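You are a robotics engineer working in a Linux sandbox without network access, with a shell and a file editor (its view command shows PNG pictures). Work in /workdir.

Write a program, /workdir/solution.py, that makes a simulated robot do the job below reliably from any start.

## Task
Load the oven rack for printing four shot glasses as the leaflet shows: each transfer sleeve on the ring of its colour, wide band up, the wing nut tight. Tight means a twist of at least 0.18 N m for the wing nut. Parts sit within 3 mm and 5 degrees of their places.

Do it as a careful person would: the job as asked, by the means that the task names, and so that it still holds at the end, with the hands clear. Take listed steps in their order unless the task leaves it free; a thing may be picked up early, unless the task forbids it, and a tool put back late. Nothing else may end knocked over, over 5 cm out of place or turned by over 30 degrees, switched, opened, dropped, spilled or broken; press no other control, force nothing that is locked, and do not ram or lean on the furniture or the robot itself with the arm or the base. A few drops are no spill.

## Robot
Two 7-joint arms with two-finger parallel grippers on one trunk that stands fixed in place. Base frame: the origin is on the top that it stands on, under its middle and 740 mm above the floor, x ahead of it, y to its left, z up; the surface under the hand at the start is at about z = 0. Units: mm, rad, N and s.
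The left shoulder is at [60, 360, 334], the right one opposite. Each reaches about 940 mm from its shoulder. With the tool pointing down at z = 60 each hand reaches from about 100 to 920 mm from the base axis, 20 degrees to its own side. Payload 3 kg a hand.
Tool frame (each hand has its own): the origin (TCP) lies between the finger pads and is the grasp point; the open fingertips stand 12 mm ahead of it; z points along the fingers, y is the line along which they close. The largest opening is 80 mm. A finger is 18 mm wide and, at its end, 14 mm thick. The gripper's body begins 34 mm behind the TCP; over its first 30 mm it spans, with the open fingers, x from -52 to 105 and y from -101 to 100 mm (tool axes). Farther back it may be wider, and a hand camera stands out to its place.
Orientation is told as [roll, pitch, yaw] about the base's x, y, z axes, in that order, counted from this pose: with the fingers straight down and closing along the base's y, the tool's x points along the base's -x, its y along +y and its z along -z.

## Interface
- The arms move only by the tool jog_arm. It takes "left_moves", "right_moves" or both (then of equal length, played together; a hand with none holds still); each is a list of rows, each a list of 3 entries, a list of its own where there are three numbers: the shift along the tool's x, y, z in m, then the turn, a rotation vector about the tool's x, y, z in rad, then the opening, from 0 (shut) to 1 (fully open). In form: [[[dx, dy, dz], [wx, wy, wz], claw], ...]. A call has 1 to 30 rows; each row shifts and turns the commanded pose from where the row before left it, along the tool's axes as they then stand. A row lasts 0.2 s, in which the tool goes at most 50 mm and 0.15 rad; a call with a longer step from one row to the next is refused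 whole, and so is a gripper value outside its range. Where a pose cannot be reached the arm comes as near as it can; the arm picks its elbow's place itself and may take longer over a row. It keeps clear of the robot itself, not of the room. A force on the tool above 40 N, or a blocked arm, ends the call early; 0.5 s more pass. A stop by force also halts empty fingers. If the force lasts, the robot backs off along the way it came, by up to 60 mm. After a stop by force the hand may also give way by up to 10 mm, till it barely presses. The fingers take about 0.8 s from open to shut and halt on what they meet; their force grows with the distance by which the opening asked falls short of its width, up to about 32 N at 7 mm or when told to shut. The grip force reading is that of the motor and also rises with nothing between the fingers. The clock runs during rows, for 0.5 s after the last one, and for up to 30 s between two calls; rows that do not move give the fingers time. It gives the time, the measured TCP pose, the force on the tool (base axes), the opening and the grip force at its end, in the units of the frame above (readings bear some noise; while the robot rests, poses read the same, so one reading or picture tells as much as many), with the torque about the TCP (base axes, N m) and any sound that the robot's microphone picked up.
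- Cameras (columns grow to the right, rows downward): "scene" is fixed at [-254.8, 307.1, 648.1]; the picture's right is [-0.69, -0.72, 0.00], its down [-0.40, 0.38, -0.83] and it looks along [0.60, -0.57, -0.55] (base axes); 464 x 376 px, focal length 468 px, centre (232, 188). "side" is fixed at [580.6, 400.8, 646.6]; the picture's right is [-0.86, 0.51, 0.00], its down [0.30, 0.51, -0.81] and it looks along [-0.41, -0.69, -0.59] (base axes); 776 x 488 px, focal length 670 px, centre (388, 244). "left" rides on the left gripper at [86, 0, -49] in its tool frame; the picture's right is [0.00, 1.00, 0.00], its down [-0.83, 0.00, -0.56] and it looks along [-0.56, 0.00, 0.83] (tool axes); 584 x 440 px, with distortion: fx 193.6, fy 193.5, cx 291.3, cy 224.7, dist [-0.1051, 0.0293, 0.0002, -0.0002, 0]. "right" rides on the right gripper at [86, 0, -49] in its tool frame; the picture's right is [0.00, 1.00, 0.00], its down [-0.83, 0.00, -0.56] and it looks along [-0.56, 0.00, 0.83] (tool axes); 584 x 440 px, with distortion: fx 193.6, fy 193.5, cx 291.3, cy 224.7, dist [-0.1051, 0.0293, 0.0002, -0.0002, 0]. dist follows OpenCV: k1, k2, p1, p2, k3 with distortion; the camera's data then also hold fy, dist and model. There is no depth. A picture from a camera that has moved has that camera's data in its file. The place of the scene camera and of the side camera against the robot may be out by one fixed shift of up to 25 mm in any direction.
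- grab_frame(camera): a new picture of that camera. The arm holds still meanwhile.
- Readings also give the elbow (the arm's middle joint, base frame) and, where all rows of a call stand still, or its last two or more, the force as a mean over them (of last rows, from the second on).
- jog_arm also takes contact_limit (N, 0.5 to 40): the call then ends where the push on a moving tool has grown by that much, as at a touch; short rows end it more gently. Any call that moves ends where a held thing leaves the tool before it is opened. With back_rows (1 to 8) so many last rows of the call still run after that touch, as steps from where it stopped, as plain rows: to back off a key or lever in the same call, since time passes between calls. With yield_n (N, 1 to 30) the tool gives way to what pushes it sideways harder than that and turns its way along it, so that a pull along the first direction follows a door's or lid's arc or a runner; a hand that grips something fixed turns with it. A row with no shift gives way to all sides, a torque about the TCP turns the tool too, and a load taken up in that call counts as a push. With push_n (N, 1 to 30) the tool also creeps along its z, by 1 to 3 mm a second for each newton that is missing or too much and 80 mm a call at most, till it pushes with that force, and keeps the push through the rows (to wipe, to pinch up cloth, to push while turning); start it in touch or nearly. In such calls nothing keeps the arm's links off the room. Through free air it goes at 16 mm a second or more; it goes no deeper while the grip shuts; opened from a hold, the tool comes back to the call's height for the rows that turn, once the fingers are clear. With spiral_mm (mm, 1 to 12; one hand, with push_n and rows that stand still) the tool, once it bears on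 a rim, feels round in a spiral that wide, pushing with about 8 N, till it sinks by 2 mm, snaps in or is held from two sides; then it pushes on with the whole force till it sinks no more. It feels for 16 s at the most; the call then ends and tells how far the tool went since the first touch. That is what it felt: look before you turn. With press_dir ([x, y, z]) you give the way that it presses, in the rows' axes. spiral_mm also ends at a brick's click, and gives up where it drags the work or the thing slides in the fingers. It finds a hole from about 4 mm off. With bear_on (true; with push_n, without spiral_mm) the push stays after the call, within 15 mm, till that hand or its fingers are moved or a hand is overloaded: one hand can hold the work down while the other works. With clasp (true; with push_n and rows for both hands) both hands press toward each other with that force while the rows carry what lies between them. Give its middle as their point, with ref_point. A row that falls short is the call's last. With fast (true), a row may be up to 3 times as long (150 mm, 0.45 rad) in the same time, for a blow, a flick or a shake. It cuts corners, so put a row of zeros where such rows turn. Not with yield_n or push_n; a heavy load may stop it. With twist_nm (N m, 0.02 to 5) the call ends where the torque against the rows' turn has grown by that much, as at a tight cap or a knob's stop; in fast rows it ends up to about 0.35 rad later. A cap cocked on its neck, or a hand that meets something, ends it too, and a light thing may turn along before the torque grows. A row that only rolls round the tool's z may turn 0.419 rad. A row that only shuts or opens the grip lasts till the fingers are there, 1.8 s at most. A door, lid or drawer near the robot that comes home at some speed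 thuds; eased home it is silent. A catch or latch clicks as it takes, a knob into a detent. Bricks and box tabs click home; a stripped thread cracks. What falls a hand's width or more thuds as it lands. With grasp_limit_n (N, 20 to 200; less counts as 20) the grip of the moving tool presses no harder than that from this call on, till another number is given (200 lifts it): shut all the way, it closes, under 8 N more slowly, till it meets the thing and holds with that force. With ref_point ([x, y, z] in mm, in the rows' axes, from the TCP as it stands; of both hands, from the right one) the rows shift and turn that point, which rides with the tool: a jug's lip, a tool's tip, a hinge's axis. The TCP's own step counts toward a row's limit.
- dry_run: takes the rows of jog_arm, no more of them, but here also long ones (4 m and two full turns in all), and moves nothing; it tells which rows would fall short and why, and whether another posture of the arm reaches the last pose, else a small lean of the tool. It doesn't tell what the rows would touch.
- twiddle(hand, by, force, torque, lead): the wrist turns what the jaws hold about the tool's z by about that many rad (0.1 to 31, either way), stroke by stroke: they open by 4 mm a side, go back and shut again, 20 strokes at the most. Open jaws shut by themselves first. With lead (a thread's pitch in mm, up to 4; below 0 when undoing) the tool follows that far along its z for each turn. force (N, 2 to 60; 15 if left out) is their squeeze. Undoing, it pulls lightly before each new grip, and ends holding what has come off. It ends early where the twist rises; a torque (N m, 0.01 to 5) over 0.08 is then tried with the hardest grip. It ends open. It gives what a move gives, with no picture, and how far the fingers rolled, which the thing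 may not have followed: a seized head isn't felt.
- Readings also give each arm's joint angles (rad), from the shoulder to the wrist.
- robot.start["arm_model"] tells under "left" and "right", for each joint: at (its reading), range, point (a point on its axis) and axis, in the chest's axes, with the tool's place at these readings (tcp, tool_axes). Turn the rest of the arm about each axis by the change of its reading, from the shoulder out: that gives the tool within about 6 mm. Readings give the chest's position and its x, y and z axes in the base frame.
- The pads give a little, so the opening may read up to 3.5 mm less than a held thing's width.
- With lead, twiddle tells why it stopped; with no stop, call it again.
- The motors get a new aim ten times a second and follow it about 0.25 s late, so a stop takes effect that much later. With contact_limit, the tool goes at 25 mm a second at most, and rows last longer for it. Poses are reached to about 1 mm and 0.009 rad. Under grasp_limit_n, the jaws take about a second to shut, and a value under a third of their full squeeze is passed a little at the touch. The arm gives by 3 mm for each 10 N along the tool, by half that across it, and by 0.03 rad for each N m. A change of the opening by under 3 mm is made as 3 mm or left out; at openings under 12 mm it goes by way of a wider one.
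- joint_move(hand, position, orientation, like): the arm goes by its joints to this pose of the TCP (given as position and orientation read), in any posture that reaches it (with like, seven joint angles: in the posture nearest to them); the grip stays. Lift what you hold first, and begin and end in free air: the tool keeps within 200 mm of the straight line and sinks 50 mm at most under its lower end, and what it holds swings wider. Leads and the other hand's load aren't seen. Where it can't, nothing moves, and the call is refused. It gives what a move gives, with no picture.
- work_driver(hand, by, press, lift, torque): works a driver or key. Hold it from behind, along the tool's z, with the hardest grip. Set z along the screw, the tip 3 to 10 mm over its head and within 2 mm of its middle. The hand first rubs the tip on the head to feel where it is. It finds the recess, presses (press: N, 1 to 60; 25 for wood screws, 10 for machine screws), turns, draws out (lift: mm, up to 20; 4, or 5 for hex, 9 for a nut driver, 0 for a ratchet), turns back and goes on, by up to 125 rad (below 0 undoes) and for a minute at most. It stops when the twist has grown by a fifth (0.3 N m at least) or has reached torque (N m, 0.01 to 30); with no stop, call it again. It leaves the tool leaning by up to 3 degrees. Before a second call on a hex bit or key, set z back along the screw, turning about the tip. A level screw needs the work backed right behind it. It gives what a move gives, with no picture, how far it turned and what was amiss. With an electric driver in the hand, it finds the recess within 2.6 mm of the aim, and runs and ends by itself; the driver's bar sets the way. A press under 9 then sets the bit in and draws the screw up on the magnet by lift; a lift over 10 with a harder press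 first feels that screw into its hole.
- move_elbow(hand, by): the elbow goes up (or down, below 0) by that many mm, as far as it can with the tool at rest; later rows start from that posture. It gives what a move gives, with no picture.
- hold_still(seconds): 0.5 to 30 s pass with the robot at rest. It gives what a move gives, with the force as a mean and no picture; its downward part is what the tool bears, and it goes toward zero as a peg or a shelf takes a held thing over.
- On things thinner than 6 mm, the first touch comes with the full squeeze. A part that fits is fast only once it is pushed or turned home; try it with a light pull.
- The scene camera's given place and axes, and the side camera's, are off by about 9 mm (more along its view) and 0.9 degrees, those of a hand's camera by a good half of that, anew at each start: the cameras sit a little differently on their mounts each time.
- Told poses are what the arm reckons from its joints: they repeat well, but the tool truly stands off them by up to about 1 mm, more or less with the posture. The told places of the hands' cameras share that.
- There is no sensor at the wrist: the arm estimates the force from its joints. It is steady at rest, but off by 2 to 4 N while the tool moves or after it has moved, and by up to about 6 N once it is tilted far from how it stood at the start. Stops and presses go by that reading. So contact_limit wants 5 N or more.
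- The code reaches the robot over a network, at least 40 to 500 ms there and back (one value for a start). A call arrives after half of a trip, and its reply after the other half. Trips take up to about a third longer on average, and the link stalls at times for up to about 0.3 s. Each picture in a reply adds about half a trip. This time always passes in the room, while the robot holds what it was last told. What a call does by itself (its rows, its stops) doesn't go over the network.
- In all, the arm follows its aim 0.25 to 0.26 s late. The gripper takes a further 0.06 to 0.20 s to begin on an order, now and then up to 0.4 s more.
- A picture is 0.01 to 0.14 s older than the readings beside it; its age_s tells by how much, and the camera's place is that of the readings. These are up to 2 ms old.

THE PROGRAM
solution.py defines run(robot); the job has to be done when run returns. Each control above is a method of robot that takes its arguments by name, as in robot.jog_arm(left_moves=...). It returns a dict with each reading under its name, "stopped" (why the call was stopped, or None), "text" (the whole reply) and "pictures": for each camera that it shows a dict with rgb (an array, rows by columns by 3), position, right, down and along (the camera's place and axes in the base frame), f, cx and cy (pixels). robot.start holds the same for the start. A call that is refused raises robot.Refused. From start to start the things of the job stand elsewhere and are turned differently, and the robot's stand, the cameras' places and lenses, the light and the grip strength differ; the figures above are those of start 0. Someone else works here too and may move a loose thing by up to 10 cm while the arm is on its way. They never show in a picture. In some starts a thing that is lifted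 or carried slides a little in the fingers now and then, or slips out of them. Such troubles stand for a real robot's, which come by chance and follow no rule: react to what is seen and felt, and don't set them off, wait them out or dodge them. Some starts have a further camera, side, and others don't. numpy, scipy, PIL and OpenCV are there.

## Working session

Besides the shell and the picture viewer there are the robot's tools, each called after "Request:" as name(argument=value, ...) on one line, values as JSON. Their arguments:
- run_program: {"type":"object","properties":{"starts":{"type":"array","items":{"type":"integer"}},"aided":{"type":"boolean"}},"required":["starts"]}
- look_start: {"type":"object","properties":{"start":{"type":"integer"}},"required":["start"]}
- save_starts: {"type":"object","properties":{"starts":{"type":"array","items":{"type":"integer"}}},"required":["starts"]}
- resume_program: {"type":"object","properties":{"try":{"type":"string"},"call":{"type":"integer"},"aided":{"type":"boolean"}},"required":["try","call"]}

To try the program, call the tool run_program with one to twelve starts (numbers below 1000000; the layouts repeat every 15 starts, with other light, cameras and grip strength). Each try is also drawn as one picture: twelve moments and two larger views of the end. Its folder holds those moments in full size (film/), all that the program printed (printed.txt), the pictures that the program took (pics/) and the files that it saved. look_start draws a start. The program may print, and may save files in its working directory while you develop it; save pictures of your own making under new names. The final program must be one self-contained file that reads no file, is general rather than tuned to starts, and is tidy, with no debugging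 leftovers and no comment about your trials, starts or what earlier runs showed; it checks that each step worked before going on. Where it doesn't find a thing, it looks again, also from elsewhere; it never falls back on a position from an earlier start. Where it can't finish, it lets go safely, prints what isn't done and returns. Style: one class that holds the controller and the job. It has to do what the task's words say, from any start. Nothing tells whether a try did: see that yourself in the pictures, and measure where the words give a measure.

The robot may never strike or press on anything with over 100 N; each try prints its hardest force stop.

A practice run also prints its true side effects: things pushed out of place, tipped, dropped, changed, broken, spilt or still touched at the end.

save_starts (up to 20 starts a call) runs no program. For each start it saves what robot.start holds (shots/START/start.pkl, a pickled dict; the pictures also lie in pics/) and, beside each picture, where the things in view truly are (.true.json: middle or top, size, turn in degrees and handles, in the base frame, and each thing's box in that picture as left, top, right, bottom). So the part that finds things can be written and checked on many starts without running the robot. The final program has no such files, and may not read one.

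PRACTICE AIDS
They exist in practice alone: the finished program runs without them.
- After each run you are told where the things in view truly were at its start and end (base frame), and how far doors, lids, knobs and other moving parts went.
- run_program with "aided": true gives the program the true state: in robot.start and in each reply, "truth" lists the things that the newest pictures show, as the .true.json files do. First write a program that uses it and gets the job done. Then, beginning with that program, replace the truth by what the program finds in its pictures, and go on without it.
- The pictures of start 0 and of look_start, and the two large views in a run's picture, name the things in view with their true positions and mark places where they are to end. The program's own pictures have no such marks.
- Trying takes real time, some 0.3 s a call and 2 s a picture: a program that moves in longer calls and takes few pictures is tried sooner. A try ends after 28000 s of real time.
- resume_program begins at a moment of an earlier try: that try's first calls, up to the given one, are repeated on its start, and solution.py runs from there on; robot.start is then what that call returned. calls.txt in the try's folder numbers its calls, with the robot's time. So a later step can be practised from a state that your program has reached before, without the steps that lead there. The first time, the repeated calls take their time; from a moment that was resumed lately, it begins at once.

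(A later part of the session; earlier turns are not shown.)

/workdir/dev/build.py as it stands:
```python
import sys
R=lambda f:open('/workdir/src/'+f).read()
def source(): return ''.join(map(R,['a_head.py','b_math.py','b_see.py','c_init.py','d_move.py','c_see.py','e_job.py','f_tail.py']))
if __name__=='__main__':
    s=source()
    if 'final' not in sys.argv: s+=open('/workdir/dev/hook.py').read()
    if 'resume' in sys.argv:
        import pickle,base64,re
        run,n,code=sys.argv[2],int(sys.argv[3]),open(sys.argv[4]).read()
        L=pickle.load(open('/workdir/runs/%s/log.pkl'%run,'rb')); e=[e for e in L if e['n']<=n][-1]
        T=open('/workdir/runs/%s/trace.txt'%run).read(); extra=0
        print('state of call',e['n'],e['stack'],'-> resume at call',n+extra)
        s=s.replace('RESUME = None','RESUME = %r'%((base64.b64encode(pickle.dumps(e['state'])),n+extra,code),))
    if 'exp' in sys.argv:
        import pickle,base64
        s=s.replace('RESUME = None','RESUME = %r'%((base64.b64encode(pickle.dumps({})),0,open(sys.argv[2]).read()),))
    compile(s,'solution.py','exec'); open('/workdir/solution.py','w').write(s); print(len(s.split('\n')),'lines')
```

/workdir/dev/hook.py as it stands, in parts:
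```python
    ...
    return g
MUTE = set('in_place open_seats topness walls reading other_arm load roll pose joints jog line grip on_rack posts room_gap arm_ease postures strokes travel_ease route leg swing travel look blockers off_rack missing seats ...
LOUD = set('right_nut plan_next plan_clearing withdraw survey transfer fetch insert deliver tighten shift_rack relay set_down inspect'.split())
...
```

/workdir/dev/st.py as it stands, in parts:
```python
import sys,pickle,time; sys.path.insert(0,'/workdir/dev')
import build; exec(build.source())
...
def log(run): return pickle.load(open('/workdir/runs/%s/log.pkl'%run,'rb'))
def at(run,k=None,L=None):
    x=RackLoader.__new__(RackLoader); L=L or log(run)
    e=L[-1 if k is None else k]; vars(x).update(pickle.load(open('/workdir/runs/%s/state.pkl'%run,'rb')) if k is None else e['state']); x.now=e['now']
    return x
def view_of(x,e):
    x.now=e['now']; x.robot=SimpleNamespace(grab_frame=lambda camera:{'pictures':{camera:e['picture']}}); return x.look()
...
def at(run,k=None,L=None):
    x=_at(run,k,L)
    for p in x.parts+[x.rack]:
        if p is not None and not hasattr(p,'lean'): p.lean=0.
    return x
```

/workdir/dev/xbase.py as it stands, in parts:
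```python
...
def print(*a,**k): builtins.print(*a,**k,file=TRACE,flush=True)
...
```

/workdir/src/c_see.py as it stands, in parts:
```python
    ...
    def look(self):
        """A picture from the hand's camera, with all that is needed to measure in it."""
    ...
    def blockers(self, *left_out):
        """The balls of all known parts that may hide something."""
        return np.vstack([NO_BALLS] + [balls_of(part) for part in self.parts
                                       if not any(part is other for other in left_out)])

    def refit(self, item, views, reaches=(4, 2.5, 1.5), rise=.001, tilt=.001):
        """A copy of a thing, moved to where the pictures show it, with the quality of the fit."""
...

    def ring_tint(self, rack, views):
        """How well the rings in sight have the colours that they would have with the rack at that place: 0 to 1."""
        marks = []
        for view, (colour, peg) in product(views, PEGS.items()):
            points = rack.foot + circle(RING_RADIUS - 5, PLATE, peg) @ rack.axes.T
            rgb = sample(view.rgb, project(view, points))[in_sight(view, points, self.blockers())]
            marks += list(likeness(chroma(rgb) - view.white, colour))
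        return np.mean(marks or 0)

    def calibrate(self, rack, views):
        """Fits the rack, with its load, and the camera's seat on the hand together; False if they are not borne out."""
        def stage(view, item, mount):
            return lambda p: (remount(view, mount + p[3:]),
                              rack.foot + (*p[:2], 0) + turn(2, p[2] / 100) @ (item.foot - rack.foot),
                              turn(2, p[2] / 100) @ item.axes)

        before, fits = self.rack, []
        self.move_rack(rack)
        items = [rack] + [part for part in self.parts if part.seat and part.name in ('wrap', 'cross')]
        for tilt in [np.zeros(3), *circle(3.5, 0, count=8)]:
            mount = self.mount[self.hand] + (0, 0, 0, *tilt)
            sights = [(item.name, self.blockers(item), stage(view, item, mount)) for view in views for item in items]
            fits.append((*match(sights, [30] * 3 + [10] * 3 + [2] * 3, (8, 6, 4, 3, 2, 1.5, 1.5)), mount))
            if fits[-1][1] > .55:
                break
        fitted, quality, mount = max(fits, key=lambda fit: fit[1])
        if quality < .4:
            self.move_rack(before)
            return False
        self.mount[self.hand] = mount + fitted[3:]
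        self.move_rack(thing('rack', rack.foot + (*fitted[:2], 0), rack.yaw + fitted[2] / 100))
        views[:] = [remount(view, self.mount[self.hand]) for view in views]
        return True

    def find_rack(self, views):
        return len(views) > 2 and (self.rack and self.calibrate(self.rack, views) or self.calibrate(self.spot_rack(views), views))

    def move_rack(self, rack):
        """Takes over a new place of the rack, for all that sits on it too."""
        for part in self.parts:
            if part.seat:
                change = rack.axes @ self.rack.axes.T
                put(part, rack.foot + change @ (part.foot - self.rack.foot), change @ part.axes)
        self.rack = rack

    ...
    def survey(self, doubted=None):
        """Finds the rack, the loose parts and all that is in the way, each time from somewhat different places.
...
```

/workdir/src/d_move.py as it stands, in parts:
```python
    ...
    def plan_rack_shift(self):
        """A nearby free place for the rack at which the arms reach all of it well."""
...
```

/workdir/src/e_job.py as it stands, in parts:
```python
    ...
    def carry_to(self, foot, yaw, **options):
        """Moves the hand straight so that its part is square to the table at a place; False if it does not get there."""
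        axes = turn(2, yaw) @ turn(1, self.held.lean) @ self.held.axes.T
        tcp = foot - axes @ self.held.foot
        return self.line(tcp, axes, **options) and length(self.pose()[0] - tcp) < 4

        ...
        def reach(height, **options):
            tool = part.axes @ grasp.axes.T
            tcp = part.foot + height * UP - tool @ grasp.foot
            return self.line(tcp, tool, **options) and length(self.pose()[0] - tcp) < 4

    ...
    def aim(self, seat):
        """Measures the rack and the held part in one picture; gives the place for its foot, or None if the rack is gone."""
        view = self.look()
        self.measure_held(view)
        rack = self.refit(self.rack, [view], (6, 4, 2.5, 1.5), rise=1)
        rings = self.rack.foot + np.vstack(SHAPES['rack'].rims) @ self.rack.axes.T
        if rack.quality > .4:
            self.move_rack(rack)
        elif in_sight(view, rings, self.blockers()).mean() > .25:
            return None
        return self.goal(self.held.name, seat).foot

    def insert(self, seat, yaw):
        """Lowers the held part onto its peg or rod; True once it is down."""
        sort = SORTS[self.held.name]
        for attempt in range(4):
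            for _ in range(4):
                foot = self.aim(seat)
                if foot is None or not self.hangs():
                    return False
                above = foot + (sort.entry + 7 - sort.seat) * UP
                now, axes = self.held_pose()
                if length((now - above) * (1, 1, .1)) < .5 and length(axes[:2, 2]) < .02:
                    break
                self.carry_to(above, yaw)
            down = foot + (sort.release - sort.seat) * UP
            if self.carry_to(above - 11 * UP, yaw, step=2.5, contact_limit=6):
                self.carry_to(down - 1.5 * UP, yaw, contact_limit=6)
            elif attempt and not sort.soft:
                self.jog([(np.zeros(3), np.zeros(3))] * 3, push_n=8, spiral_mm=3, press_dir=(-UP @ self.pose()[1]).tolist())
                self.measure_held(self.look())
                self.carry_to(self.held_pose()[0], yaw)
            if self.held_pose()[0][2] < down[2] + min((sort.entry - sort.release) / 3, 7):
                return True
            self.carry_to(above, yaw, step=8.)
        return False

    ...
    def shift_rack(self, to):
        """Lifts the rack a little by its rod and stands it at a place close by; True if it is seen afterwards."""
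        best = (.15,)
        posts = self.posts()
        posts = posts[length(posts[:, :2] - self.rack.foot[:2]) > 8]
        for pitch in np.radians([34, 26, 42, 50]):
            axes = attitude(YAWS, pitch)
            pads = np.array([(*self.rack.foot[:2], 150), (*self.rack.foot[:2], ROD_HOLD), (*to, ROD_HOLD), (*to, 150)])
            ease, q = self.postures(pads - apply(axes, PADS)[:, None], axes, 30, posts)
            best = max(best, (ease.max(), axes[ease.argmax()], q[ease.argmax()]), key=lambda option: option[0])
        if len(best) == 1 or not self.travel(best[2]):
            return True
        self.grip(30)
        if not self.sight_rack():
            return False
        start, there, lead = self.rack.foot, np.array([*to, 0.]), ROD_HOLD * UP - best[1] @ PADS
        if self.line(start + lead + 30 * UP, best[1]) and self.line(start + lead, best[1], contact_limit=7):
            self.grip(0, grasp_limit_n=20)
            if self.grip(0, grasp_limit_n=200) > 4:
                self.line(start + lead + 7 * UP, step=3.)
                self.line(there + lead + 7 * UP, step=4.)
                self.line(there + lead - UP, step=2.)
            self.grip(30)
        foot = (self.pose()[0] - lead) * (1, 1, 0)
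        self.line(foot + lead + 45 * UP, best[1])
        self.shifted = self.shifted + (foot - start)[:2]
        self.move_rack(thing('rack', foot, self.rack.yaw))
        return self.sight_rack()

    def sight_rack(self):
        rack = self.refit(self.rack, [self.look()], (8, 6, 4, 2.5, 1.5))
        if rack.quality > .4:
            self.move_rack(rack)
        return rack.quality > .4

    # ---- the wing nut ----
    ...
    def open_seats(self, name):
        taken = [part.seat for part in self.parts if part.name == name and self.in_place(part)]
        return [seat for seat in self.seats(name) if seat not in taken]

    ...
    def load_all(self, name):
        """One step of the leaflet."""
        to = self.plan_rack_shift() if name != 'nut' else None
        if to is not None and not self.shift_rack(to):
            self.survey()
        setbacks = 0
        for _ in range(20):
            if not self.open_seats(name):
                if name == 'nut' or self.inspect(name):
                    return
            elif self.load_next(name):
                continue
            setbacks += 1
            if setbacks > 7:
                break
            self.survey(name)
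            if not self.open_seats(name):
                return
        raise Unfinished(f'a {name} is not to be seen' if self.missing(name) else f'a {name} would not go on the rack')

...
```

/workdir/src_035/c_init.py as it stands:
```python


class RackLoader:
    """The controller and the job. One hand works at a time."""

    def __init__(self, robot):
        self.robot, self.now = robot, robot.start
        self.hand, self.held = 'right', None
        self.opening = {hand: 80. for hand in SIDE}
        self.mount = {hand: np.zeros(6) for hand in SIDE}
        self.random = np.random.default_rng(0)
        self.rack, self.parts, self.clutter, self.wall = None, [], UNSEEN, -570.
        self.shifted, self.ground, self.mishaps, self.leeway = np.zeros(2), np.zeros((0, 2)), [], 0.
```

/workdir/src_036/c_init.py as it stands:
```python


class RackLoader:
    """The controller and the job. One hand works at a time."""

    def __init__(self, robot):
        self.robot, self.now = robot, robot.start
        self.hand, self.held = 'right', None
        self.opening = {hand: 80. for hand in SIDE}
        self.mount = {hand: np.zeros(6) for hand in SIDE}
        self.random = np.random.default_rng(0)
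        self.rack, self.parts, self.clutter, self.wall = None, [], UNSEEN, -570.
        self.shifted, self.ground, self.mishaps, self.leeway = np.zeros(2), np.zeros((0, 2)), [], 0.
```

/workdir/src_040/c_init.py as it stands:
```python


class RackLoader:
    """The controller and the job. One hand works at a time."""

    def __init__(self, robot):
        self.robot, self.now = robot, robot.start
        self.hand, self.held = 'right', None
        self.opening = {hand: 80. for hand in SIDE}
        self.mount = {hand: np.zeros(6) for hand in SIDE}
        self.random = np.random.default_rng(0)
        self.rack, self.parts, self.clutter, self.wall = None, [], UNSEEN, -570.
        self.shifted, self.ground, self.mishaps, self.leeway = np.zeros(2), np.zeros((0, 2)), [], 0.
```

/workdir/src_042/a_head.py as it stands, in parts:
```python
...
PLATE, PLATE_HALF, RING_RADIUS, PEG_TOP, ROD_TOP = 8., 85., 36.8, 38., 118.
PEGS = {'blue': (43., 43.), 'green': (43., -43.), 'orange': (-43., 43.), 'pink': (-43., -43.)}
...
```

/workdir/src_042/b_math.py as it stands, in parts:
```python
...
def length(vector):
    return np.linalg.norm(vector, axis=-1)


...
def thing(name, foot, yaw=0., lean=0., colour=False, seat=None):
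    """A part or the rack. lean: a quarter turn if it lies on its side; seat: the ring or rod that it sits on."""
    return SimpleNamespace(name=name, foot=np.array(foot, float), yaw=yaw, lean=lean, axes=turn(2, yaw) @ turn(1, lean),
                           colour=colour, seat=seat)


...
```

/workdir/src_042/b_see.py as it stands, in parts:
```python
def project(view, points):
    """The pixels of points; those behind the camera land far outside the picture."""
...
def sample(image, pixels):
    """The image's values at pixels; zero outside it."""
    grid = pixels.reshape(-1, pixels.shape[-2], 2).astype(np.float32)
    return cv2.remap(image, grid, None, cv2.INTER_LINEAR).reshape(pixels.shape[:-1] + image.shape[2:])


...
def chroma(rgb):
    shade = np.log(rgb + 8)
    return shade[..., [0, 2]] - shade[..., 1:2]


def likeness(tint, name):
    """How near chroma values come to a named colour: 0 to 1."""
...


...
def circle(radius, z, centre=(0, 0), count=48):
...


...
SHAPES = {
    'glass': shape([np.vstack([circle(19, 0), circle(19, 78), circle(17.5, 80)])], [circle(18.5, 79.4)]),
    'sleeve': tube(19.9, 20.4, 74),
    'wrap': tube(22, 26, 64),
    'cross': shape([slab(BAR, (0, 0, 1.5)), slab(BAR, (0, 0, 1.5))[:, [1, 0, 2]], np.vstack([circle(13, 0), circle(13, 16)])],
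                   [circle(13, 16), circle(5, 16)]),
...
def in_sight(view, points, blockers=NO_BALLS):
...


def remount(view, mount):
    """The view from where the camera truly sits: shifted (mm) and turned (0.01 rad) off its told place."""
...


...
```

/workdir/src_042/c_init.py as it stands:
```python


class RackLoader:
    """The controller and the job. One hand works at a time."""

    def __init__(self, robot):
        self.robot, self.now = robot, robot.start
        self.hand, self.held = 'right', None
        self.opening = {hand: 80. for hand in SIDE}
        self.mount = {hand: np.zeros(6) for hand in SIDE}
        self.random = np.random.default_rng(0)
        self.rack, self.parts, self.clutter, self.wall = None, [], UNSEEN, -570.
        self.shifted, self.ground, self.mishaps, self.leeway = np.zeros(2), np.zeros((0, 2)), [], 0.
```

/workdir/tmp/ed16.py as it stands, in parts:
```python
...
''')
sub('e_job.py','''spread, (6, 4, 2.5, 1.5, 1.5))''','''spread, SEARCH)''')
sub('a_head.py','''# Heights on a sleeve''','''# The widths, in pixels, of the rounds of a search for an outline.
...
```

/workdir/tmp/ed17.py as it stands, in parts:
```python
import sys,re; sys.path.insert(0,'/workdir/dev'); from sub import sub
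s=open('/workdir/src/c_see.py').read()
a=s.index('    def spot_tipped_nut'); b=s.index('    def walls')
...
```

```bash
cd /workdir && python - <<'EOF'
import sys; sys.path.insert(0,'/workdir/dev'); from sub import sub
sub('c_see.py','''    def ring_tint(self, rack, views):
        """How well the rings in sight have the colours that they would have with the rack at that place: 0 to 1."""
''','''    def rings_agree(self, rack, views):
        """Whether the rings in sight have the colours that they would have with the rack at that place."""
''','''        return np.mean(marks or 0)

    def calibrate''','''        return np.mean(marks or 0) > .35

    def sight_rack(self, view, rise=.001):
        """Looks whether the rack is still about where it was, and takes over its place."""
        rack = self.refit(self.rack, [view], (8, 6, 4, 2.5, 1.5), rise)
        seen = rack.quality > .4 and self.rings_agree(rack, [view])
        if seen:
            self.move_rack(rack)
        return seen

    def calibrate''','''        if quality < .4:
            self.move_rack(before)
            return False
        self.mount[self.hand] = mount + fitted[3:]
        self.move_rack(thing('rack', rack.foot + (*fitted[:2], 0), rack.yaw + fitted[2] / 100))
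        views[:] = [remount(view, self.mount[self.hand]) for view in views]
        return True
''','''        remounted = [remount(view, mount + fitted[3:]) for view in views]
        self.move_rack(thing('rack', rack.foot + (*fitted[:2], 0), rack.yaw + fitted[2] / 100))
        if quality < .4 or not self.rings_agree(self.rack, remounted):
            self.move_rack(before)
            return False
        self.mount[self.hand], views[:] = mount + fitted[3:], remounted
        return True
''')
sub('e_job.py','''        rack = self.refit(self.rack, [view], (6, 4, 2.5, 1.5), rise=1)
        rings = self.rack.foot + np.vstack(SHAPES['rack'].rims) @ self.rack.axes.T
        if rack.quality > .4:
            self.move_rack(rack)
        elif in_sight(view, rings, self.blockers()).mean() > .25:
            return None
''','''        rings = self.rack.foot + np.vstack(SHAPES['rack'].rims) @ self.rack.axes.T
        if not self.sight_rack(view, rise=1) and in_sight(view, rings, self.blockers()).mean() > .25:
            return None
''','''        if not self.sight_rack():
            return False
''','''        if not self.sight_rack(self.look()):
            return False
''','''        return self.sight_rack()

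    def sight_rack(self):
        rack = self.refit(self.rack, [self.look()], (8, 6, 4, 2.5, 1.5))
        if rack.quality > .4:
            self.move_rack(rack)
        return rack.quality > .4
''','''        return self.sight_rack(self.look())

    def make_room(self):
        """Shifts the rack if that brings its pegs into better reach."""
        for _ in range(3):
            to = self.plan_rack_shift()
            if to is None or self.shift_rack(to):
                return
            self.survey()
''','''        to = self.plan_rack_shift() if name != 'nut' else None
        if to is not None and not self.shift_rack(to):
            self.survey()
        setbacks = 0
        for _ in range(20):
            if not self.open_seats(name):
''','''        setbacks, place = 0, None
        for _ in range(20):
            if name != 'nut' and (place is None or length(self.rack.foot - place) > 10):
                self.make_room()
                place = self.rack.foot
            if not self.open_seats(name):
''','''                self.carry_to(above, yaw)
            down = foot''','''                if not self.carry_to(above, yaw) and self.now['stopped']:
                    return False
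            down = foot''')
s=open('/workdir/dev/hook.py').read().replace("'in_place open_seats","'rings_agree in_place open_seats"); open('/workdir/dev/hook.py','w').write(s)
EOF
cat > tmp/t68.py <<'EOF'
import sys,glob,os,re; sys.path.insert(0,'/workdir/dev')
from st import *
L=log('045_start138'); x=at('045_start138',10,L); views=[view_of(x,e) for e in L[10:18]]
print(x.find_rack(views),x.rack.foot,np.degrees(x.rack.yaw),x.mount['right'])
L=log('045_start137'); k=[k for k,e in enumerate(L) if 'fetch' in e['stack']][0]; x=at('045_start137',k,L); print(x.rack.foot,x.plan_rack_shift())
# left-hand calibration and aim with the wider search
for d in sorted(glob.glob('/workdir/runs/045*')):
    run=os.path.basename(d); L=log(run); ks=[k for k,e in enumerate(L) if e['stack'][-1]=='nut_views'][:3]
    if not ks: continue
    x=at(run,ks[0],L); r=x.rack.foot; views=[view_of(x,L[k]) for k in ks]; ok=x.calibrate(x.rack,views)
    marks=[]
    for view,(c,peg) in product(views,PEGS.items()):
        p=x.rack.foot+circle(RING_RADIUS-5,PLATE,peg)@x.rack.axes.T; marks+=list(likeness(chroma(sample(view.rgb,project(view,p))[in_sight(view,p,x.blockers())])-view.white,c))
    worst=0; bad=0
    for k,e in enumerate(L[:-1]):
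        if e['stack'][-1]=='aim':
            y=at(run,k,L); v=view_of(y,e); a=y.refit(y.rack,[v],(6,4,2.5,1.5),rise=1); bad+=not y.sight_rack(v,1); worst=max(worst,length(a.foot-y.rack.foot))
    print(run,ok,x.rack.foot-r,'tint %.2f n %d'%(np.mean(marks),len(marks)),'aim diff %.2f bad %d'%(worst,bad))
EOF
python tmp/t68.py
```

```text
True [ 255.57 -470.71    0.  ] 3.7903079038217813 [ 0.59 -1.26 -5.44 -0.62  0.42 -0.53]
[ 232.35 -258.23    0.  ] [ 268.35 -258.23]
045_start136 True [-0.38  0.39  0.  ] tint 0.91 n 228 aim diff 0.02 bad 0
045_start139 True [0.22 0.05 0.  ] tint 0.93 n 226 aim diff 0.03 bad 0
045_start140 True [ 1.05 -1.16  0.  ] tint 0.93 n 224 aim diff 0.03 bad 0
045_start141 True [-0.05  1.14  0.  ] tint 0.91 n 229 aim diff 0.04 bad 0
045_start142 True [1.06 0.71 0.  ] tint 0.92 n 223 aim diff 0.03 bad 0
045_start143 True [0.42 0.11 0.  ] tint 0.89 n 222 aim diff 0.03 bad 0
045_start144 True [0.16 1.58 0.  ] tint 0.82 n 234 aim diff 0.03 bad 0
045_start145 True [ 0.23 -0.34  0.  ] tint 0.88 n 231 aim diff 0.03 bad 0
045_start146 True [-0.78  0.71  0.  ] tint 0.88 n 229 aim diff 0.02 bad 0
045_start147 True [-0.33 -0.37  0.  ] tint 0.89 n 231 aim diff 0.01 bad 0
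```

```bash
cd /workdir && python dev/build.py; cat runs/045*/trace.txt | grep "JM extra" | awk '{print int($3+0.5), ($9>0.1?"off":"")}' | sort -n | uniq -c
```

```text
1715 lines
   1321 0 
     50 0 off
    199 1 
      2 1 off
```

Request:
run_program(starts=[137,138,148,149,150,151,152,153,154,155,156,157])

```text
start 137: the program ran to its end; ended at 746 s after 561 calls; force stops 0; side effects: none; picture: runs/046_start137/film.png
truly, at the start (base frame, mm): oven rack middle [239.0, -287.0, 59.0], turned -90.0 degrees; white shot glass middle [177.0, -419.0, 40.0], turned -105.0 degrees; sunrise transfer sleeve middle [303.0, -422.0, 37.0], turned -103.0 degrees; silicone wrap middle [237.0, -137.0, 32.0], turned -86.0 degrees; white shot glass middle [381.0, -329.0, 40.0], turned -99.0 degrees; flower transfer sleeve middle [218.0, -494.0, 37.0], turned -66.0 degrees; silicone wrap middle [101.0, -93.0, 32.0], turned -77.0 degrees; white shot glass middle [460.0, -367.0, 40.0], turned -110.0 degrees; mountain transfer sleeve middle [429.0, -486.0, 37.0], turned -58.0 degrees; silicone wrap middle [314.0, -138.0, 32.0], turned -77.0 degrees; white shot glass middle [371.0, -405.0, 40.0], turned -124.0 degrees; wave transfer sleeve middle [315.0, -494.0, 37.0], turned -20.0 degrees; silicone wrap middle [235.0, -46.0, 32.0], turned -90.0 degrees; hold-down cross middle [431.0, -116.0, 8.0], turned -93.0 degrees; wing nut middle [445.0, -304.0, 11.0], turned -2.0 degrees; shipping label middle [412.0, 35.0, 75.0], turned -90.0 degrees
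truly, at the end (base frame, mm): oven rack middle [271.0, -266.0, 59.0], turned -92.0 degrees; white shot glass middle [316.0, -225.0, 48.0], turned -16.0 degrees; sunrise transfer sleeve middle [228.0, -222.0, 45.0], turned -88.0 degrees; silicone wrap middle [311.0, -310.0, 40.0], turned -111.0 degrees; white shot glass middle [229.0, -221.0, 48.0], turned -4.0 degrees; flower transfer sleeve middle [226.0, -307.0, 45.0], turned -135.0 degrees; silicone wrap middle [314.0, -224.0, 40.0], turned 21.0 degrees; white shot glass middle [226.0, -307.0, 48.0], turned 83.0 degrees; mountain transfer sleeve middle [312.0, -310.0, 45.0], turned -142.0 degrees; silicone wrap middle [228.0, -221.0, 40.0], turned -102.0 degrees; white shot glass middle [313.0, -311.0, 48.0], turned -156.0 degrees; wave transfer sleeve middle [315.0, -225.0, 45.0], turned -52.0 degrees; silicone wrap middle [226.0, -306.0, 40.0], turned -144.0 degrees; hold-down cross middle [272.0, -266.0, 96.0], turned -2.0 degrees; wing nut middle [271.0, -266.0, 115.0], turned 124.0 degrees
The rack is loaded and the wing nut is tight.

start 138: the program ran to its end; ended at 803 s after 622 calls; force stops 0; side effects: none; picture: runs/046_start138/film.png
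truly, at the start (base frame, mm): oven rack middle [261.0, -397.0, 59.0], turned -90.0 degrees; white shot glass middle [131.0, -512.0, 40.0], turned -127.0 degrees; sunrise transfer sleeve middle [359.0, -591.0, 37.0], turned -79.0 degrees; silicone wrap middle [229.0, -237.0, 32.0], turned -90.0 degrees; white shot glass middle [383.0, -430.0, 40.0], turned -91.0 degrees; flower transfer sleeve middle [209.0, -601.0, 37.0], turned -93.0 degrees; silicone wrap middle [117.0, -171.0, 32.0], turned -60.0 degrees; white shot glass middle [466.0, -409.0, 40.0], turned -71.0 degrees; mountain transfer sleeve middle [452.0, -551.0, 37.0], turned -60.0 degrees; silicone wrap middle [317.0, -263.0, 32.0], turned -82.0 degrees; white shot glass middle [450.0, -477.0, 40.0], turned -73.0 degrees; wave transfer sleeve middle [277.0, -615.0, 37.0], turned -49.0 degrees; silicone wrap middle [287.0, -151.0, 32.0], turned -73.0 degrees; hold-down cross middle [435.0, -229.0, 8.0], turned -83.0 degrees; wing nut middle [451.0, -331.0, 11.0], turned -10.0 degrees; shipping label middle [412.0, -65.0, 75.0], turned -90.0 degrees
truly, at the end (base frame, mm): oven rack middle [281.0, -383.0, 59.0], turned -90.0 degrees; white shot glass middle [325.0, -425.0, 48.0], turned -134.0 degrees; sunrise transfer sleeve middle [238.0, -339.0, 45.0], turned -107.0 degrees; silicone wrap middle [325.0, -340.0, 40.0], turned -120.0 degrees; white shot glass middle [324.0, -340.0, 48.0], turned -77.0 degrees; flower transfer sleeve middle [238.0, -427.0, 45.0], turned -175.0 degrees; silicone wrap middle [325.0, -427.0, 40.0], turned -167.0 degrees; white shot glass middle [238.0, -340.0, 48.0], turned 176.0 degrees; mountain transfer sleeve middle [325.0, -426.0, 45.0], turned -164.0 degrees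; silicone wrap middle [237.0, -427.0, 40.0], turned -119.0 degrees; white shot glass middle [238.0, -426.0, 48.0], turned 17.0 degrees; wave transfer sleeve middle [324.0, -341.0, 45.0], turned -71.0 degrees; silicone wrap middle [238.0, -338.0, 40.0], turned -158.0 degrees; hold-down cross middle [281.0, -383.0, 96.0], turned 0.0 degrees; wing nut middle [281.0, -383.0, 115.0], turned 149.0 degrees
The rack is loaded and the wing nut is tight.

start 148: the program ran to its end; ended at 837 s after 548 calls; force stops 0; side effects: none; picture: runs/046_start148/film.png
truly, at the start (base frame, mm): oven rack middle [269.0, -391.0, 59.0], turned -89.0 degrees; white shot glass middle [229.0, -532.0, 40.0], turned -96.0 degrees; sunrise transfer sleeve middle [362.0, -598.0, 37.0], turned -90.0 degrees; silicone wrap middle [219.0, -258.0, 32.0], turned -92.0 degrees; white shot glass middle [290.0, -526.0, 40.0], turned -90.0 degrees; silicone wrap middle [161.0, -162.0, 32.0], turned -93.0 degrees; white shot glass middle [439.0, -470.0, 40.0], turned -85.0 degrees; mountain transfer sleeve middle [443.0, -629.0, 37.0], turned -59.0 degrees; silicone wrap middle [298.0, -252.0, 32.0], turned -96.0 degrees; white shot glass middle [420.0, -526.0, 40.0], turned -92.0 degrees; wave transfer sleeve middle [259.0, -604.0, 37.0], turned -54.0 degrees; silicone wrap middle [293.0, -146.0, 32.0], turned -86.0 degrees; hold-down cross middle [419.0, -216.0, 8.0], turned -94.0 degrees; wing nut middle [427.0, -393.0, 11.0], turned 2.0 degrees; shipping label middle [412.0, -65.0, 75.0], turned -90.0 degrees; label feeder middle [438.0, -65.0, 38.0], turned -90.0 degrees
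truly, at the end (base frame, mm): oven rack middle [282.0, -384.0, 59.0], turned -90.0 degrees; white shot glass middle [325.0, -427.0, 48.0], turned -126.0 degrees; sunrise transfer sleeve middle [239.0, -342.0, 45.0], turned -102.0 degrees; silicone wrap middle [325.0, -426.0, 40.0], turned -97.0 degrees; white shot glass middle [325.0, -340.0, 48.0], turned -105.0 degrees; flower transfer sleeve middle [239.0, -428.0, 45.0], turned -118.0 degrees; silicone wrap middle [325.0, -341.0, 40.0], turned -131.0 degrees; white shot glass middle [239.0, -427.0, 48.0], turned 126.0 degrees; mountain transfer sleeve middle [325.0, -426.0, 45.0], turned -170.0 degrees; silicone wrap middle [238.0, -428.0, 40.0], turned -142.0 degrees; white shot glass middle [240.0, -341.0, 48.0], turned 111.0 degrees; wave transfer sleeve middle [325.0, -341.0, 45.0], turned -48.0 degrees; silicone wrap middle [239.0, -341.0, 40.0], turned -176.0 degrees; hold-down cross middle [283.0, -383.0, 96.0], turned 0.0 degrees; wing nut middle [282.0, -384.0, 115.0], turned -109.0 degrees
The rack is loaded and the wing nut is tight.

start 149: the program ran to its end; ended at 808 s after 596 calls; force stops 0; side effects: none; picture: runs/046_start149/film.png
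truly, at the start (base frame, mm): oven rack middle [255.0, -380.0, 59.0], turned -87.0 degrees; white shot glass middle [161.0, -513.0, 40.0], turned -75.0 degrees; sunrise transfer sleeve middle [366.0, -614.0, 37.0], turned -85.0 degrees; silicone wrap middle [223.0, -245.0, 32.0], turned -91.0 degrees; white shot glass middle [280.0, -516.0, 40.0], turned -86.0 degrees; flower transfer sleeve middle [162.0, -581.0, 37.0], turned -53.0 degrees; silicone wrap middle [200.0, -149.0, 32.0], turned -107.0 degrees; white shot glass middle [358.0, -534.0, 40.0], turned -93.0 degrees; mountain transfer sleeve middle [434.0, -626.0, 37.0], turned -46.0 degrees; silicone wrap middle [305.0, -245.0, 32.0], turned -92.0 degrees; white shot glass middle [446.0, -501.0, 40.0], turned -55.0 degrees; wave transfer sleeve middle [247.0, -594.0, 37.0], turned -63.0 degrees; silicone wrap middle [303.0, -154.0, 32.0], turned -86.0 degrees; hold-down cross middle [419.0, -244.0, 8.0], turned -92.0 degrees; wing nut middle [420.0, -429.0, 11.0], turned -5.0 degrees; leaflet middle [658.0, 175.0, 139.0], turned -90.0 degrees
truly, at the end (base frame, mm): oven rack middle [276.0, -363.0, 59.0], turned -87.0 degrees; white shot glass middle [320.0, -404.0, 48.0], turned -79.0 degrees; sunrise transfer sleeve middle [229.0, -321.0, 45.0], turned -159.0 degrees; silicone wrap middle [320.0, -402.0, 40.0], turned -124.0 degrees; white shot glass middle [316.0, -318.0, 48.0], turned -90.0 degrees; flower transfer sleeve middle [234.0, -408.0, 45.0], turned -98.0 degrees; silicone wrap middle [315.0, -320.0, 40.0], turned 178.0 degrees; white shot glass middle [235.0, -408.0, 48.0], turned -150.0 degrees; mountain transfer sleeve middle [320.0, -403.0, 45.0], turned -88.0 degrees; silicone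 wrap middle [234.0, -409.0, 40.0], turned -139.0 degrees; white shot glass middle [230.0, -322.0, 48.0], turned -74.0 degrees; wave transfer sleeve middle [316.0, -319.0, 45.0], turned -60.0 degrees; silicone wrap middle [229.0, -321.0, 40.0], turned 93.0 degrees; hold-down cross middle [275.0, -363.0, 96.0], turned 4.0 degrees; wing nut middle [276.0, -363.0, 115.0], turned -32.0 degrees
The rack is loaded and the wing nut is tight.

start 150: the program ran to its end; ended at 865 s after 575 calls; force stops 0; side effects: none; picture: runs/046_start150/film.png
truly, at the start (base frame, mm): oven rack middle [234.0, -286.0, 59.0], turned -90.0 degrees; white shot glass middle [179.0, -428.0, 40.0], turned -70.0 degrees; sunrise transfer sleeve middle [370.0, -455.0, 37.0], turned -89.0 degrees; silicone wrap middle [223.0, -147.0, 32.0], turned -76.0 degrees; white shot glass middle [292.0, -414.0, 40.0], turned -76.0 degrees; flower transfer sleeve middle [160.0, -494.0, 37.0], turned -84.0 degrees; silicone wrap middle [106.0, -93.0, 32.0], turned -85.0 degrees; white shot glass middle [446.0, -367.0, 40.0], turned -96.0 degrees; mountain transfer sleeve middle [464.0, -524.0, 37.0], turned -86.0 degrees; silicone wrap middle [299.0, -148.0, 32.0], turned -80.0 degrees; white shot glass middle [371.0, -392.0, 40.0], turned -81.0 degrees; wave transfer sleeve middle [302.0, -522.0, 37.0], turned -15.0 degrees; silicone wrap middle [275.0, -54.0, 32.0], turned -96.0 degrees; hold-down cross middle [456.0, -108.0, 8.0], turned -102.0 degrees; wing nut middle [369.0, -242.0, 11.0], turned -18.0 degrees; leaflet middle [635.0, -269.0, 139.0], turned -88.0 degrees
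truly, at the end (base frame, mm): oven rack middle [253.0, -265.0, 59.0], turned -90.0 degrees; white shot glass middle [296.0, -222.0, 48.0], turned 13.0 degrees; sunrise transfer sleeve middle [209.0, -222.0, 45.0], turned -81.0 degrees; silicone wrap middle [297.0, -223.0, 40.0], turned -77.0 degrees; white shot glass middle [297.0, -308.0, 48.0], turned -61.0 degrees; flower transfer sleeve middle [210.0, -307.0, 45.0], turned -138.0 degrees; silicone wrap middle [297.0, -308.0, 40.0], turned -46.0 degrees; white shot glass middle [210.0, -308.0, 48.0], turned 136.0 degrees; mountain transfer sleeve middle [297.0, -308.0, 45.0], turned -132.0 degrees; silicone wrap middle [209.0, -221.0, 40.0], turned -95.0 degrees; white shot glass middle [210.0, -221.0, 48.0], turned -74.0 degrees; wave transfer sleeve middle [297.0, -222.0, 45.0], turned -36.0 degrees; silicone wrap middle [211.0, -307.0, 40.0], turned 131.0 degrees; hold-down cross middle [253.0, -265.0, 96.0], turned 0.0 degrees; wing nut middle [253.0, -265.0, 115.0], turned -58.0 degrees
The rack is loaded and the wing nut is tight.

start 151: the program ran to its end; ended at 841 s after 561 calls; force stops 0; side effects: none; picture: runs/046_start151/film.png
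truly, at the start (base frame, mm): oven rack middle [291.0, -398.0, 59.0], turned -94.0 degrees; white shot glass middle [159.0, -516.0, 40.0], turned -101.0 degrees; sunrise transfer sleeve middle [362.0, -618.0, 37.0], turned -89.0 degrees; silicone wrap middle [179.0, -243.0, 32.0], turned -71.0 degrees; white shot glass middle [236.0, -532.0, 40.0], turned -91.0 degrees; flower transfer sleeve middle [109.0, -588.0, 37.0], turned -101.0 degrees; silicone wrap middle [209.0, -144.0, 32.0], turned -96.0 degrees; white shot glass middle [436.0, -427.0, 40.0], turned -63.0 degrees; mountain transfer sleeve middle [437.0, -595.0, 37.0], turned -39.0 degrees; silicone wrap middle [299.0, -257.0, 32.0], turned -101.0 degrees; white shot glass middle [454.0, -502.0, 40.0], turned -60.0 degrees; wave transfer sleeve middle [303.0, -536.0, 37.0], turned -28.0 degrees; silicone wrap middle [289.0, -176.0, 32.0], turned -61.0 degrees; hold-down cross middle [426.0, -220.0, 8.0], turned -96.0 degrees; wing nut middle [439.0, -345.0, 11.0], turned 4.0 degrees; shipping label middle [412.0, -65.0, 75.0], turned -90.0 degrees
truly, at the end (base frame, mm): oven rack middle [291.0, -397.0, 59.0], turned -94.0 degrees; white shot glass middle [331.0, -443.0, 48.0], turned -113.0 degrees; sunrise transfer sleeve middle [251.0, -351.0, 45.0], turned -106.0 degrees; silicone wrap middle [331.0, -443.0, 40.0], turned -97.0 degrees; white shot glass middle [336.0, -357.0, 48.0], turned -95.0 degrees; flower transfer sleeve middle [245.0, -437.0, 45.0], turned 166.0 degrees; silicone wrap middle [245.0, -437.0, 40.0], turned -130.0 degrees; white shot glass middle [245.0, -438.0, 48.0], turned 143.0 degrees; mountain transfer sleeve middle [331.0, -443.0, 45.0], turned 128.0 degrees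; silicone wrap middle [336.0, -357.0, 40.0], turned -75.0 degrees; white shot glass middle [251.0, -352.0, 48.0], turned -161.0 degrees; wave transfer sleeve middle [337.0, -358.0, 45.0], turned 36.0 degrees; silicone wrap middle [251.0, -351.0, 40.0], turned -152.0 degrees; hold-down cross middle [290.0, -397.0, 96.0], turned -4.0 degrees; wing nut middle [291.0, -397.0, 115.0], turned 146.0 degrees
The rack is loaded and the wing nut is tight.

start 152: the program ran to its end; ended at 1167 s after 657 calls; force stops 1, the hardest at 40 N; side effects: none; picture: runs/046_start152/film.png
truly, at the start (base frame, mm): oven rack middle [239.0, -287.0, 59.0], turned -90.0 degrees; white shot glass middle [177.0, -419.0, 40.0], turned -105.0 degrees; sunrise transfer sleeve middle [303.0, -422.0, 37.0], turned -103.0 degrees; silicone wrap middle [237.0, -137.0, 32.0], turned -86.0 degrees; white shot glass middle [381.0, -329.0, 40.0], turned -99.0 degrees; flower transfer sleeve middle [218.0, -494.0, 37.0], turned -66.0 degrees; silicone wrap middle [101.0, -93.0, 32.0], turned -77.0 degrees; white shot glass middle [460.0, -367.0, 40.0], turned -110.0 degrees; mountain transfer sleeve middle [429.0, -486.0, 37.0], turned -58.0 degrees; silicone wrap middle [314.0, -138.0, 32.0], turned -77.0 degrees; white shot glass middle [371.0, -405.0, 40.0], turned -124.0 degrees; wave transfer sleeve middle [315.0, -494.0, 37.0], turned -20.0 degrees; silicone wrap middle [235.0, -46.0, 32.0], turned -90.0 degrees; hold-down cross middle [431.0, -116.0, 8.0], turned -93.0 degrees; wing nut middle [445.0, -304.0, 11.0], turned -2.0 degrees; leaflet middle [608.0, -245.0, 139.0], turned -92.0 degrees
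truly, at the end (base frame, mm): oven rack middle [271.0, -261.0, 59.0], turned -93.0 degrees; white shot glass middle [317.0, -221.0, 48.0], turned -10.0 degrees; sunrise transfer sleeve middle [230.0, -216.0, 45.0], turned -92.0 degrees; silicone wrap middle [315.0, -221.0, 40.0], turned -41.0 degrees; white shot glass middle [230.0, -216.0, 48.0], turned 10.0 degrees; flower transfer sleeve middle [225.0, -302.0, 45.0], turned -129.0 degrees; silicone wrap middle [311.0, -305.0, 40.0], turned -21.0 degrees; white shot glass middle [225.0, -302.0, 48.0], turned 90.0 degrees; mountain transfer sleeve middle [311.0, -306.0, 45.0], turned -128.0 degrees; silicone wrap middle [229.0, -215.0, 40.0], turned -93.0 degrees; white shot glass middle [311.0, -306.0, 48.0], turned -149.0 degrees; wave transfer sleeve middle [316.0, -220.0, 45.0], turned -54.0 degrees; silicone wrap middle [225.0, -302.0, 40.0], turned -150.0 degrees; hold-down cross middle [272.0, -261.0, 96.0], turned -3.0 degrees; wing nut middle [271.0, -261.0, 115.0], turned 129.0 degrees
The rack is loaded and the wing nut is tight.

start 153: the program ran to its end; ended at 829 s after 544 calls; force stops 0; side effects: none; picture: runs/046_start153/film.png
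truly, at the start (base frame, mm): oven rack middle [261.0, -397.0, 59.0], turned -90.0 degrees; sunrise transfer sleeve middle [359.0, -591.0, 37.0], turned -79.0 degrees; silicone wrap middle [229.0, -237.0, 32.0], turned -90.0 degrees; white shot glass middle [383.0, -430.0, 40.0], turned -91.0 degrees; flower transfer sleeve middle [209.0, -601.0, 37.0], turned -93.0 degrees; silicone wrap middle [117.0, -171.0, 32.0], turned -60.0 degrees; white shot glass middle [466.0, -409.0, 40.0], turned -71.0 degrees; mountain transfer sleeve middle [452.0, -551.0, 37.0], turned -60.0 degrees; silicone wrap middle [317.0, -263.0, 32.0], turned -82.0 degrees; white shot glass middle [450.0, -477.0, 40.0], turned -73.0 degrees; wave transfer sleeve middle [277.0, -615.0, 37.0], turned -49.0 degrees; silicone wrap middle [287.0, -151.0, 32.0], turned -73.0 degrees; hold-down cross middle [435.0, -229.0, 8.0], turned -83.0 degrees; wing nut middle [451.0, -331.0, 11.0], turned -10.0 degrees; leaflet middle [658.0, 175.0, 139.0], turned -90.0 degrees; shipping label middle [412.0, -65.0, 75.0], turned -90.0 degrees
truly, at the end (base frame, mm): oven rack middle [280.0, -381.0, 59.0], turned -83.0 degrees; white shot glass middle [327.0, -418.0, 48.0], turned -127.0 degrees; sunrise transfer sleeve middle [232.0, -344.0, 45.0], turned -70.0 degrees; silicone wrap middle [317.0, -332.0, 40.0], turned -126.0 degrees; white shot glass middle [317.0, -333.0, 48.0], turned -69.0 degrees; flower transfer sleeve middle [242.0, -430.0, 45.0], turned -170.0 degrees; silicone wrap middle [329.0, -418.0, 40.0], turned -165.0 degrees; white shot glass middle [231.0, -344.0, 48.0], turned -133.0 degrees; mountain transfer sleeve middle [328.0, -418.0, 45.0], turned -158.0 degrees; silicone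 wrap middle [243.0, -431.0, 40.0], turned -138.0 degrees; white shot glass middle [242.0, -429.0, 48.0], turned 137.0 degrees; wave transfer sleeve middle [317.0, -333.0, 45.0], turned -64.0 degrees; silicone wrap middle [233.0, -344.0, 40.0], turned 139.0 degrees; hold-down cross middle [279.0, -381.0, 96.0], turned 7.0 degrees; wing nut middle [280.0, -381.0, 115.0], turned 96.0 degrees
The rack is loaded and the wing nut is tight.

start 154: the program ran to its end; ended at 907 s after 541 calls; force stops 0; side effects: none; picture: runs/046_start154/film.png
truly, at the start (base frame, mm): oven rack middle [269.0, -400.0, 59.0], turned -92.0 degrees; white shot glass middle [128.0, -497.0, 40.0], turned -79.0 degrees; sunrise transfer sleeve middle [359.0, -607.0, 37.0], turned -94.0 degrees; silicone wrap middle [179.0, -263.0, 32.0], turned -100.0 degrees; white shot glass middle [286.0, -529.0, 40.0], turned -88.0 degrees; flower transfer sleeve middle [182.0, -627.0, 37.0], turned -102.0 degrees; silicone wrap middle [157.0, -143.0, 32.0], turned -91.0 degrees; white shot glass middle [407.0, -419.0, 40.0], turned -115.0 degrees; mountain transfer sleeve middle [449.0, -632.0, 37.0], turned -52.0 degrees; silicone wrap middle [277.0, -240.0, 32.0], turned -84.0 degrees; white shot glass middle [423.0, -515.0, 40.0], turned -64.0 degrees; wave transfer sleeve middle [347.0, -530.0, 37.0], turned -15.0 degrees; silicone wrap middle [268.0, -149.0, 32.0], turned -83.0 degrees; hold-down cross middle [422.0, -206.0, 8.0], turned -87.0 degrees; wing nut middle [446.0, -321.0, 11.0], turned -28.0 degrees; leaflet middle [590.0, -362.0, 139.0], turned -92.0 degrees
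truly, at the end (base frame, mm): oven rack middle [284.0, -395.0, 59.0], turned -93.0 degrees; white shot glass middle [325.0, -440.0, 48.0], turned -89.0 degrees; sunrise transfer sleeve middle [243.0, -350.0, 45.0], turned -111.0 degrees; silicone wrap middle [327.0, -438.0, 40.0], turned -138.0 degrees; white shot glass middle [329.0, -355.0, 48.0], turned -152.0 degrees; flower transfer sleeve middle [239.0, -436.0, 45.0], turned 144.0 degrees; silicone wrap middle [328.0, -356.0, 40.0], turned -140.0 degrees; white shot glass middle [239.0, -436.0, 48.0], turned 145.0 degrees; mountain transfer sleeve middle [326.0, -439.0, 45.0], turned 155.0 degrees; silicone wrap middle [238.0, -437.0, 40.0], turned -158.0 degrees; white shot glass middle [243.0, -351.0, 48.0], turned -156.0 degrees; wave transfer sleeve middle [328.0, -355.0, 45.0], turned -18.0 degrees; silicone wrap middle [243.0, -349.0, 40.0], turned 166.0 degrees; hold-down cross middle [284.0, -395.0, 96.0], turned -2.0 degrees; wing nut middle [284.0, -395.0, 115.0], turned 110.0 degrees
The rack is loaded and the wing nut is tight.

start 155: the program ran to its end; ended at 983 s after 626 calls; force stops 0; side effects: none; picture: runs/046_start155/film.png
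truly, at the start (base frame, mm): oven rack middle [245.0, -390.0, 59.0], turned -93.0 degrees; white shot glass middle [208.0, -525.0, 40.0], turned -97.0 degrees; sunrise transfer sleeve middle [363.0, -638.0, 37.0], turned -83.0 degrees; silicone wrap middle [220.0, -243.0, 32.0], turned -114.0 degrees; white shot glass middle [290.0, -532.0, 40.0], turned -94.0 degrees; flower transfer sleeve middle [171.0, -632.0, 37.0], turned -51.0 degrees; silicone wrap middle [169.0, -147.0, 32.0], turned -106.0 degrees; white shot glass middle [403.0, -463.0, 40.0], turned -78.0 degrees; mountain transfer sleeve middle [448.0, -568.0, 37.0], turned -65.0 degrees; silicone wrap middle [313.0, -253.0, 32.0], turned -97.0 degrees; white shot glass middle [377.0, -529.0, 40.0], turned -105.0 degrees; wave transfer sleeve middle [279.0, -599.0, 37.0], turned -47.0 degrees; silicone wrap middle [298.0, -154.0, 32.0], turned -82.0 degrees; hold-down cross middle [425.0, -210.0, 8.0], turned -84.0 degrees; wing nut middle [459.0, -346.0, 11.0], turned -53.0 degrees; shipping label middle [412.0, -65.0, 75.0], turned -90.0 degrees
truly, at the end (base frame, mm): oven rack middle [282.0, -385.0, 59.0], turned -94.0 degrees; white shot glass middle [322.0, -431.0, 48.0], turned -147.0 degrees; sunrise transfer sleeve middle [243.0, -338.0, 45.0], turned -153.0 degrees; silicone wrap middle [322.0, -431.0, 40.0], turned 166.0 degrees; white shot glass middle [328.0, -346.0, 48.0], turned -54.0 degrees; flower transfer sleeve middle [236.0, -424.0, 45.0], turned -173.0 degrees; silicone wrap middle [329.0, -348.0, 40.0], turned -110.0 degrees; white shot glass middle [236.0, -423.0, 48.0], turned 1.0 degrees; mountain transfer sleeve middle [323.0, -430.0, 45.0], turned 51.0 degrees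; silicone wrap middle [235.0, -424.0, 40.0], turned -132.0 degrees; white shot glass middle [243.0, -339.0, 48.0], turned 176.0 degrees; wave transfer sleeve middle [329.0, -347.0, 45.0], turned -36.0 degrees; silicone wrap middle [242.0, -337.0, 40.0], turned -138.0 degrees; hold-down cross middle [282.0, -386.0, 96.0], turned 86.0 degrees; wing nut middle [282.0, -385.0, 115.0], turned 115.0 degrees
The rack is loaded and the wing nut is tight.

start 156: the program ran to its end; ended at 819 s after 600 calls; force stops 0; side effects: none; picture: runs/046_start156/film.png
truly, at the start (base frame, mm): oven rack middle [237.0, -397.0, 59.0], turned -85.0 degrees; white shot glass middle [224.0, -534.0, 40.0], turned -97.0 degrees; sunrise transfer sleeve middle [365.0, -624.0, 37.0], turned -108.0 degrees; silicone wrap middle [176.0, -252.0, 32.0], turned -97.0 degrees; white shot glass middle [294.0, -531.0, 40.0], turned -83.0 degrees; silicone wrap middle [234.0, -159.0, 32.0], turned -95.0 degrees; white shot glass middle [403.0, -406.0, 40.0], turned -85.0 degrees; mountain transfer sleeve middle [450.0, -617.0, 37.0], turned -38.0 degrees; silicone wrap middle [266.0, -240.0, 32.0], turned -107.0 degrees; white shot glass middle [394.0, -498.0, 40.0], turned -88.0 degrees; wave transfer sleeve middle [260.0, -609.0, 37.0], turned -50.0 degrees; silicone wrap middle [305.0, -165.0, 32.0], turned -90.0 degrees; hold-down cross middle [414.0, -226.0, 8.0], turned -96.0 degrees; wing nut middle [445.0, -345.0, 11.0], turned -17.0 degrees; shipping label middle [412.0, -65.0, 75.0], turned -90.0 degrees; label feeder middle [438.0, -65.0, 38.0], turned -90.0 degrees
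truly, at the end (base frame, mm): oven rack middle [279.0, -398.0, 59.0], turned -85.0 degrees; white shot glass middle [325.0, -438.0, 48.0], turned -122.0 degrees; sunrise transfer sleeve middle [232.0, -358.0, 45.0], turned -119.0 degrees; silicone wrap middle [325.0, -438.0, 40.0], turned -142.0 degrees; white shot glass middle [319.0, -352.0, 48.0], turned -93.0 degrees; flower transfer sleeve middle [239.0, -444.0, 45.0], turned -88.0 degrees; silicone wrap middle [240.0, -444.0, 40.0], turned -149.0 degrees; white shot glass middle [238.0, -445.0, 48.0], turned 175.0 degrees; mountain transfer sleeve middle [325.0, -437.0, 45.0], turned -104.0 degrees; silicone wrap middle [318.0, -351.0, 40.0], turned -116.0 degrees; white shot glass middle [232.0, -358.0, 48.0], turned -90.0 degrees; wave transfer sleeve middle [318.0, -351.0, 45.0], turned -98.0 degrees; silicone wrap middle [232.0, -358.0, 40.0], turned -61.0 degrees; hold-down cross middle [279.0, -398.0, 96.0], turned 5.0 degrees; wing nut middle [279.0, -398.0, 115.0], turned 135.0 degrees
The rack is loaded and the wing nut is tight.

start 157: the program ran to its end; ended at 763 s after 587 calls; force stops 0; side effects: none; picture: runs/046_start157/film.png
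truly, at the start (base frame, mm): oven rack middle [255.0, -291.0, 59.0], turned -81.0 degrees; white shot glass middle [211.0, -423.0, 40.0], turned -88.0 degrees; sunrise transfer sleeve middle [434.0, -406.0, 37.0], turned -114.0 degrees; silicone wrap middle [104.0, -204.0, 32.0], turned -76.0 degrees; white shot glass middle [290.0, -426.0, 40.0], turned -90.0 degrees; flower transfer sleeve middle [181.0, -501.0, 37.0], turned -49.0 degrees; silicone wrap middle [118.0, -63.0, 32.0], turned -85.0 degrees; white shot glass middle [441.0, -341.0, 40.0], turned -79.0 degrees; mountain transfer sleeve middle [371.0, -494.0, 37.0], turned -80.0 degrees; silicone wrap middle [346.0, -138.0, 32.0], turned -78.0 degrees; white shot glass middle [509.0, -333.0, 40.0], turned -90.0 degrees; wave transfer sleeve middle [265.0, -536.0, 37.0], turned -31.0 degrees; silicone wrap middle [250.0, -89.0, 32.0], turned -108.0 degrees; hold-down cross middle [461.0, -130.0, 8.0], turned -85.0 degrees; wing nut middle [424.0, -261.0, 11.0], turned -49.0 degrees; shipping label middle [412.0, 35.0, 75.0], turned -90.0 degrees
truly, at the end (base frame, mm): oven rack middle [271.0, -292.0, 59.0], turned -81.0 degrees; white shot glass middle [306.0, -243.0, 48.0], turned -4.0 degrees; sunrise transfer sleeve middle [221.0, -257.0, 45.0], turned -106.0 degrees; silicone wrap middle [306.0, -243.0, 40.0], turned -100.0 degrees; white shot glass middle [320.0, -327.0, 48.0], turned -66.0 degrees; flower transfer sleeve middle [235.0, -340.0, 45.0], turned -101.0 degrees; silicone wrap middle [321.0, -329.0, 40.0], turned -33.0 degrees; white shot glass middle [221.0, -256.0, 48.0], turned -56.0 degrees; mountain transfer sleeve middle [320.0, -328.0, 45.0], turned -124.0 degrees;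 silicone wrap middle [235.0, -340.0, 40.0], turned 163.0 degrees; white shot glass middle [235.0, -341.0, 48.0], turned 84.0 degrees; wave transfer sleeve middle [306.0, -243.0, 45.0], turned -96.0 degrees; silicone wrap middle [220.0, -256.0, 40.0], turned -58.0 degrees; hold-down cross middle [271.0, -292.0, 96.0], turned 99.0 degrees; wing nut middle [271.0, -292.0, 115.0], turned -37.0 degrees
The rack is loaded and the wing nut is tight.
```

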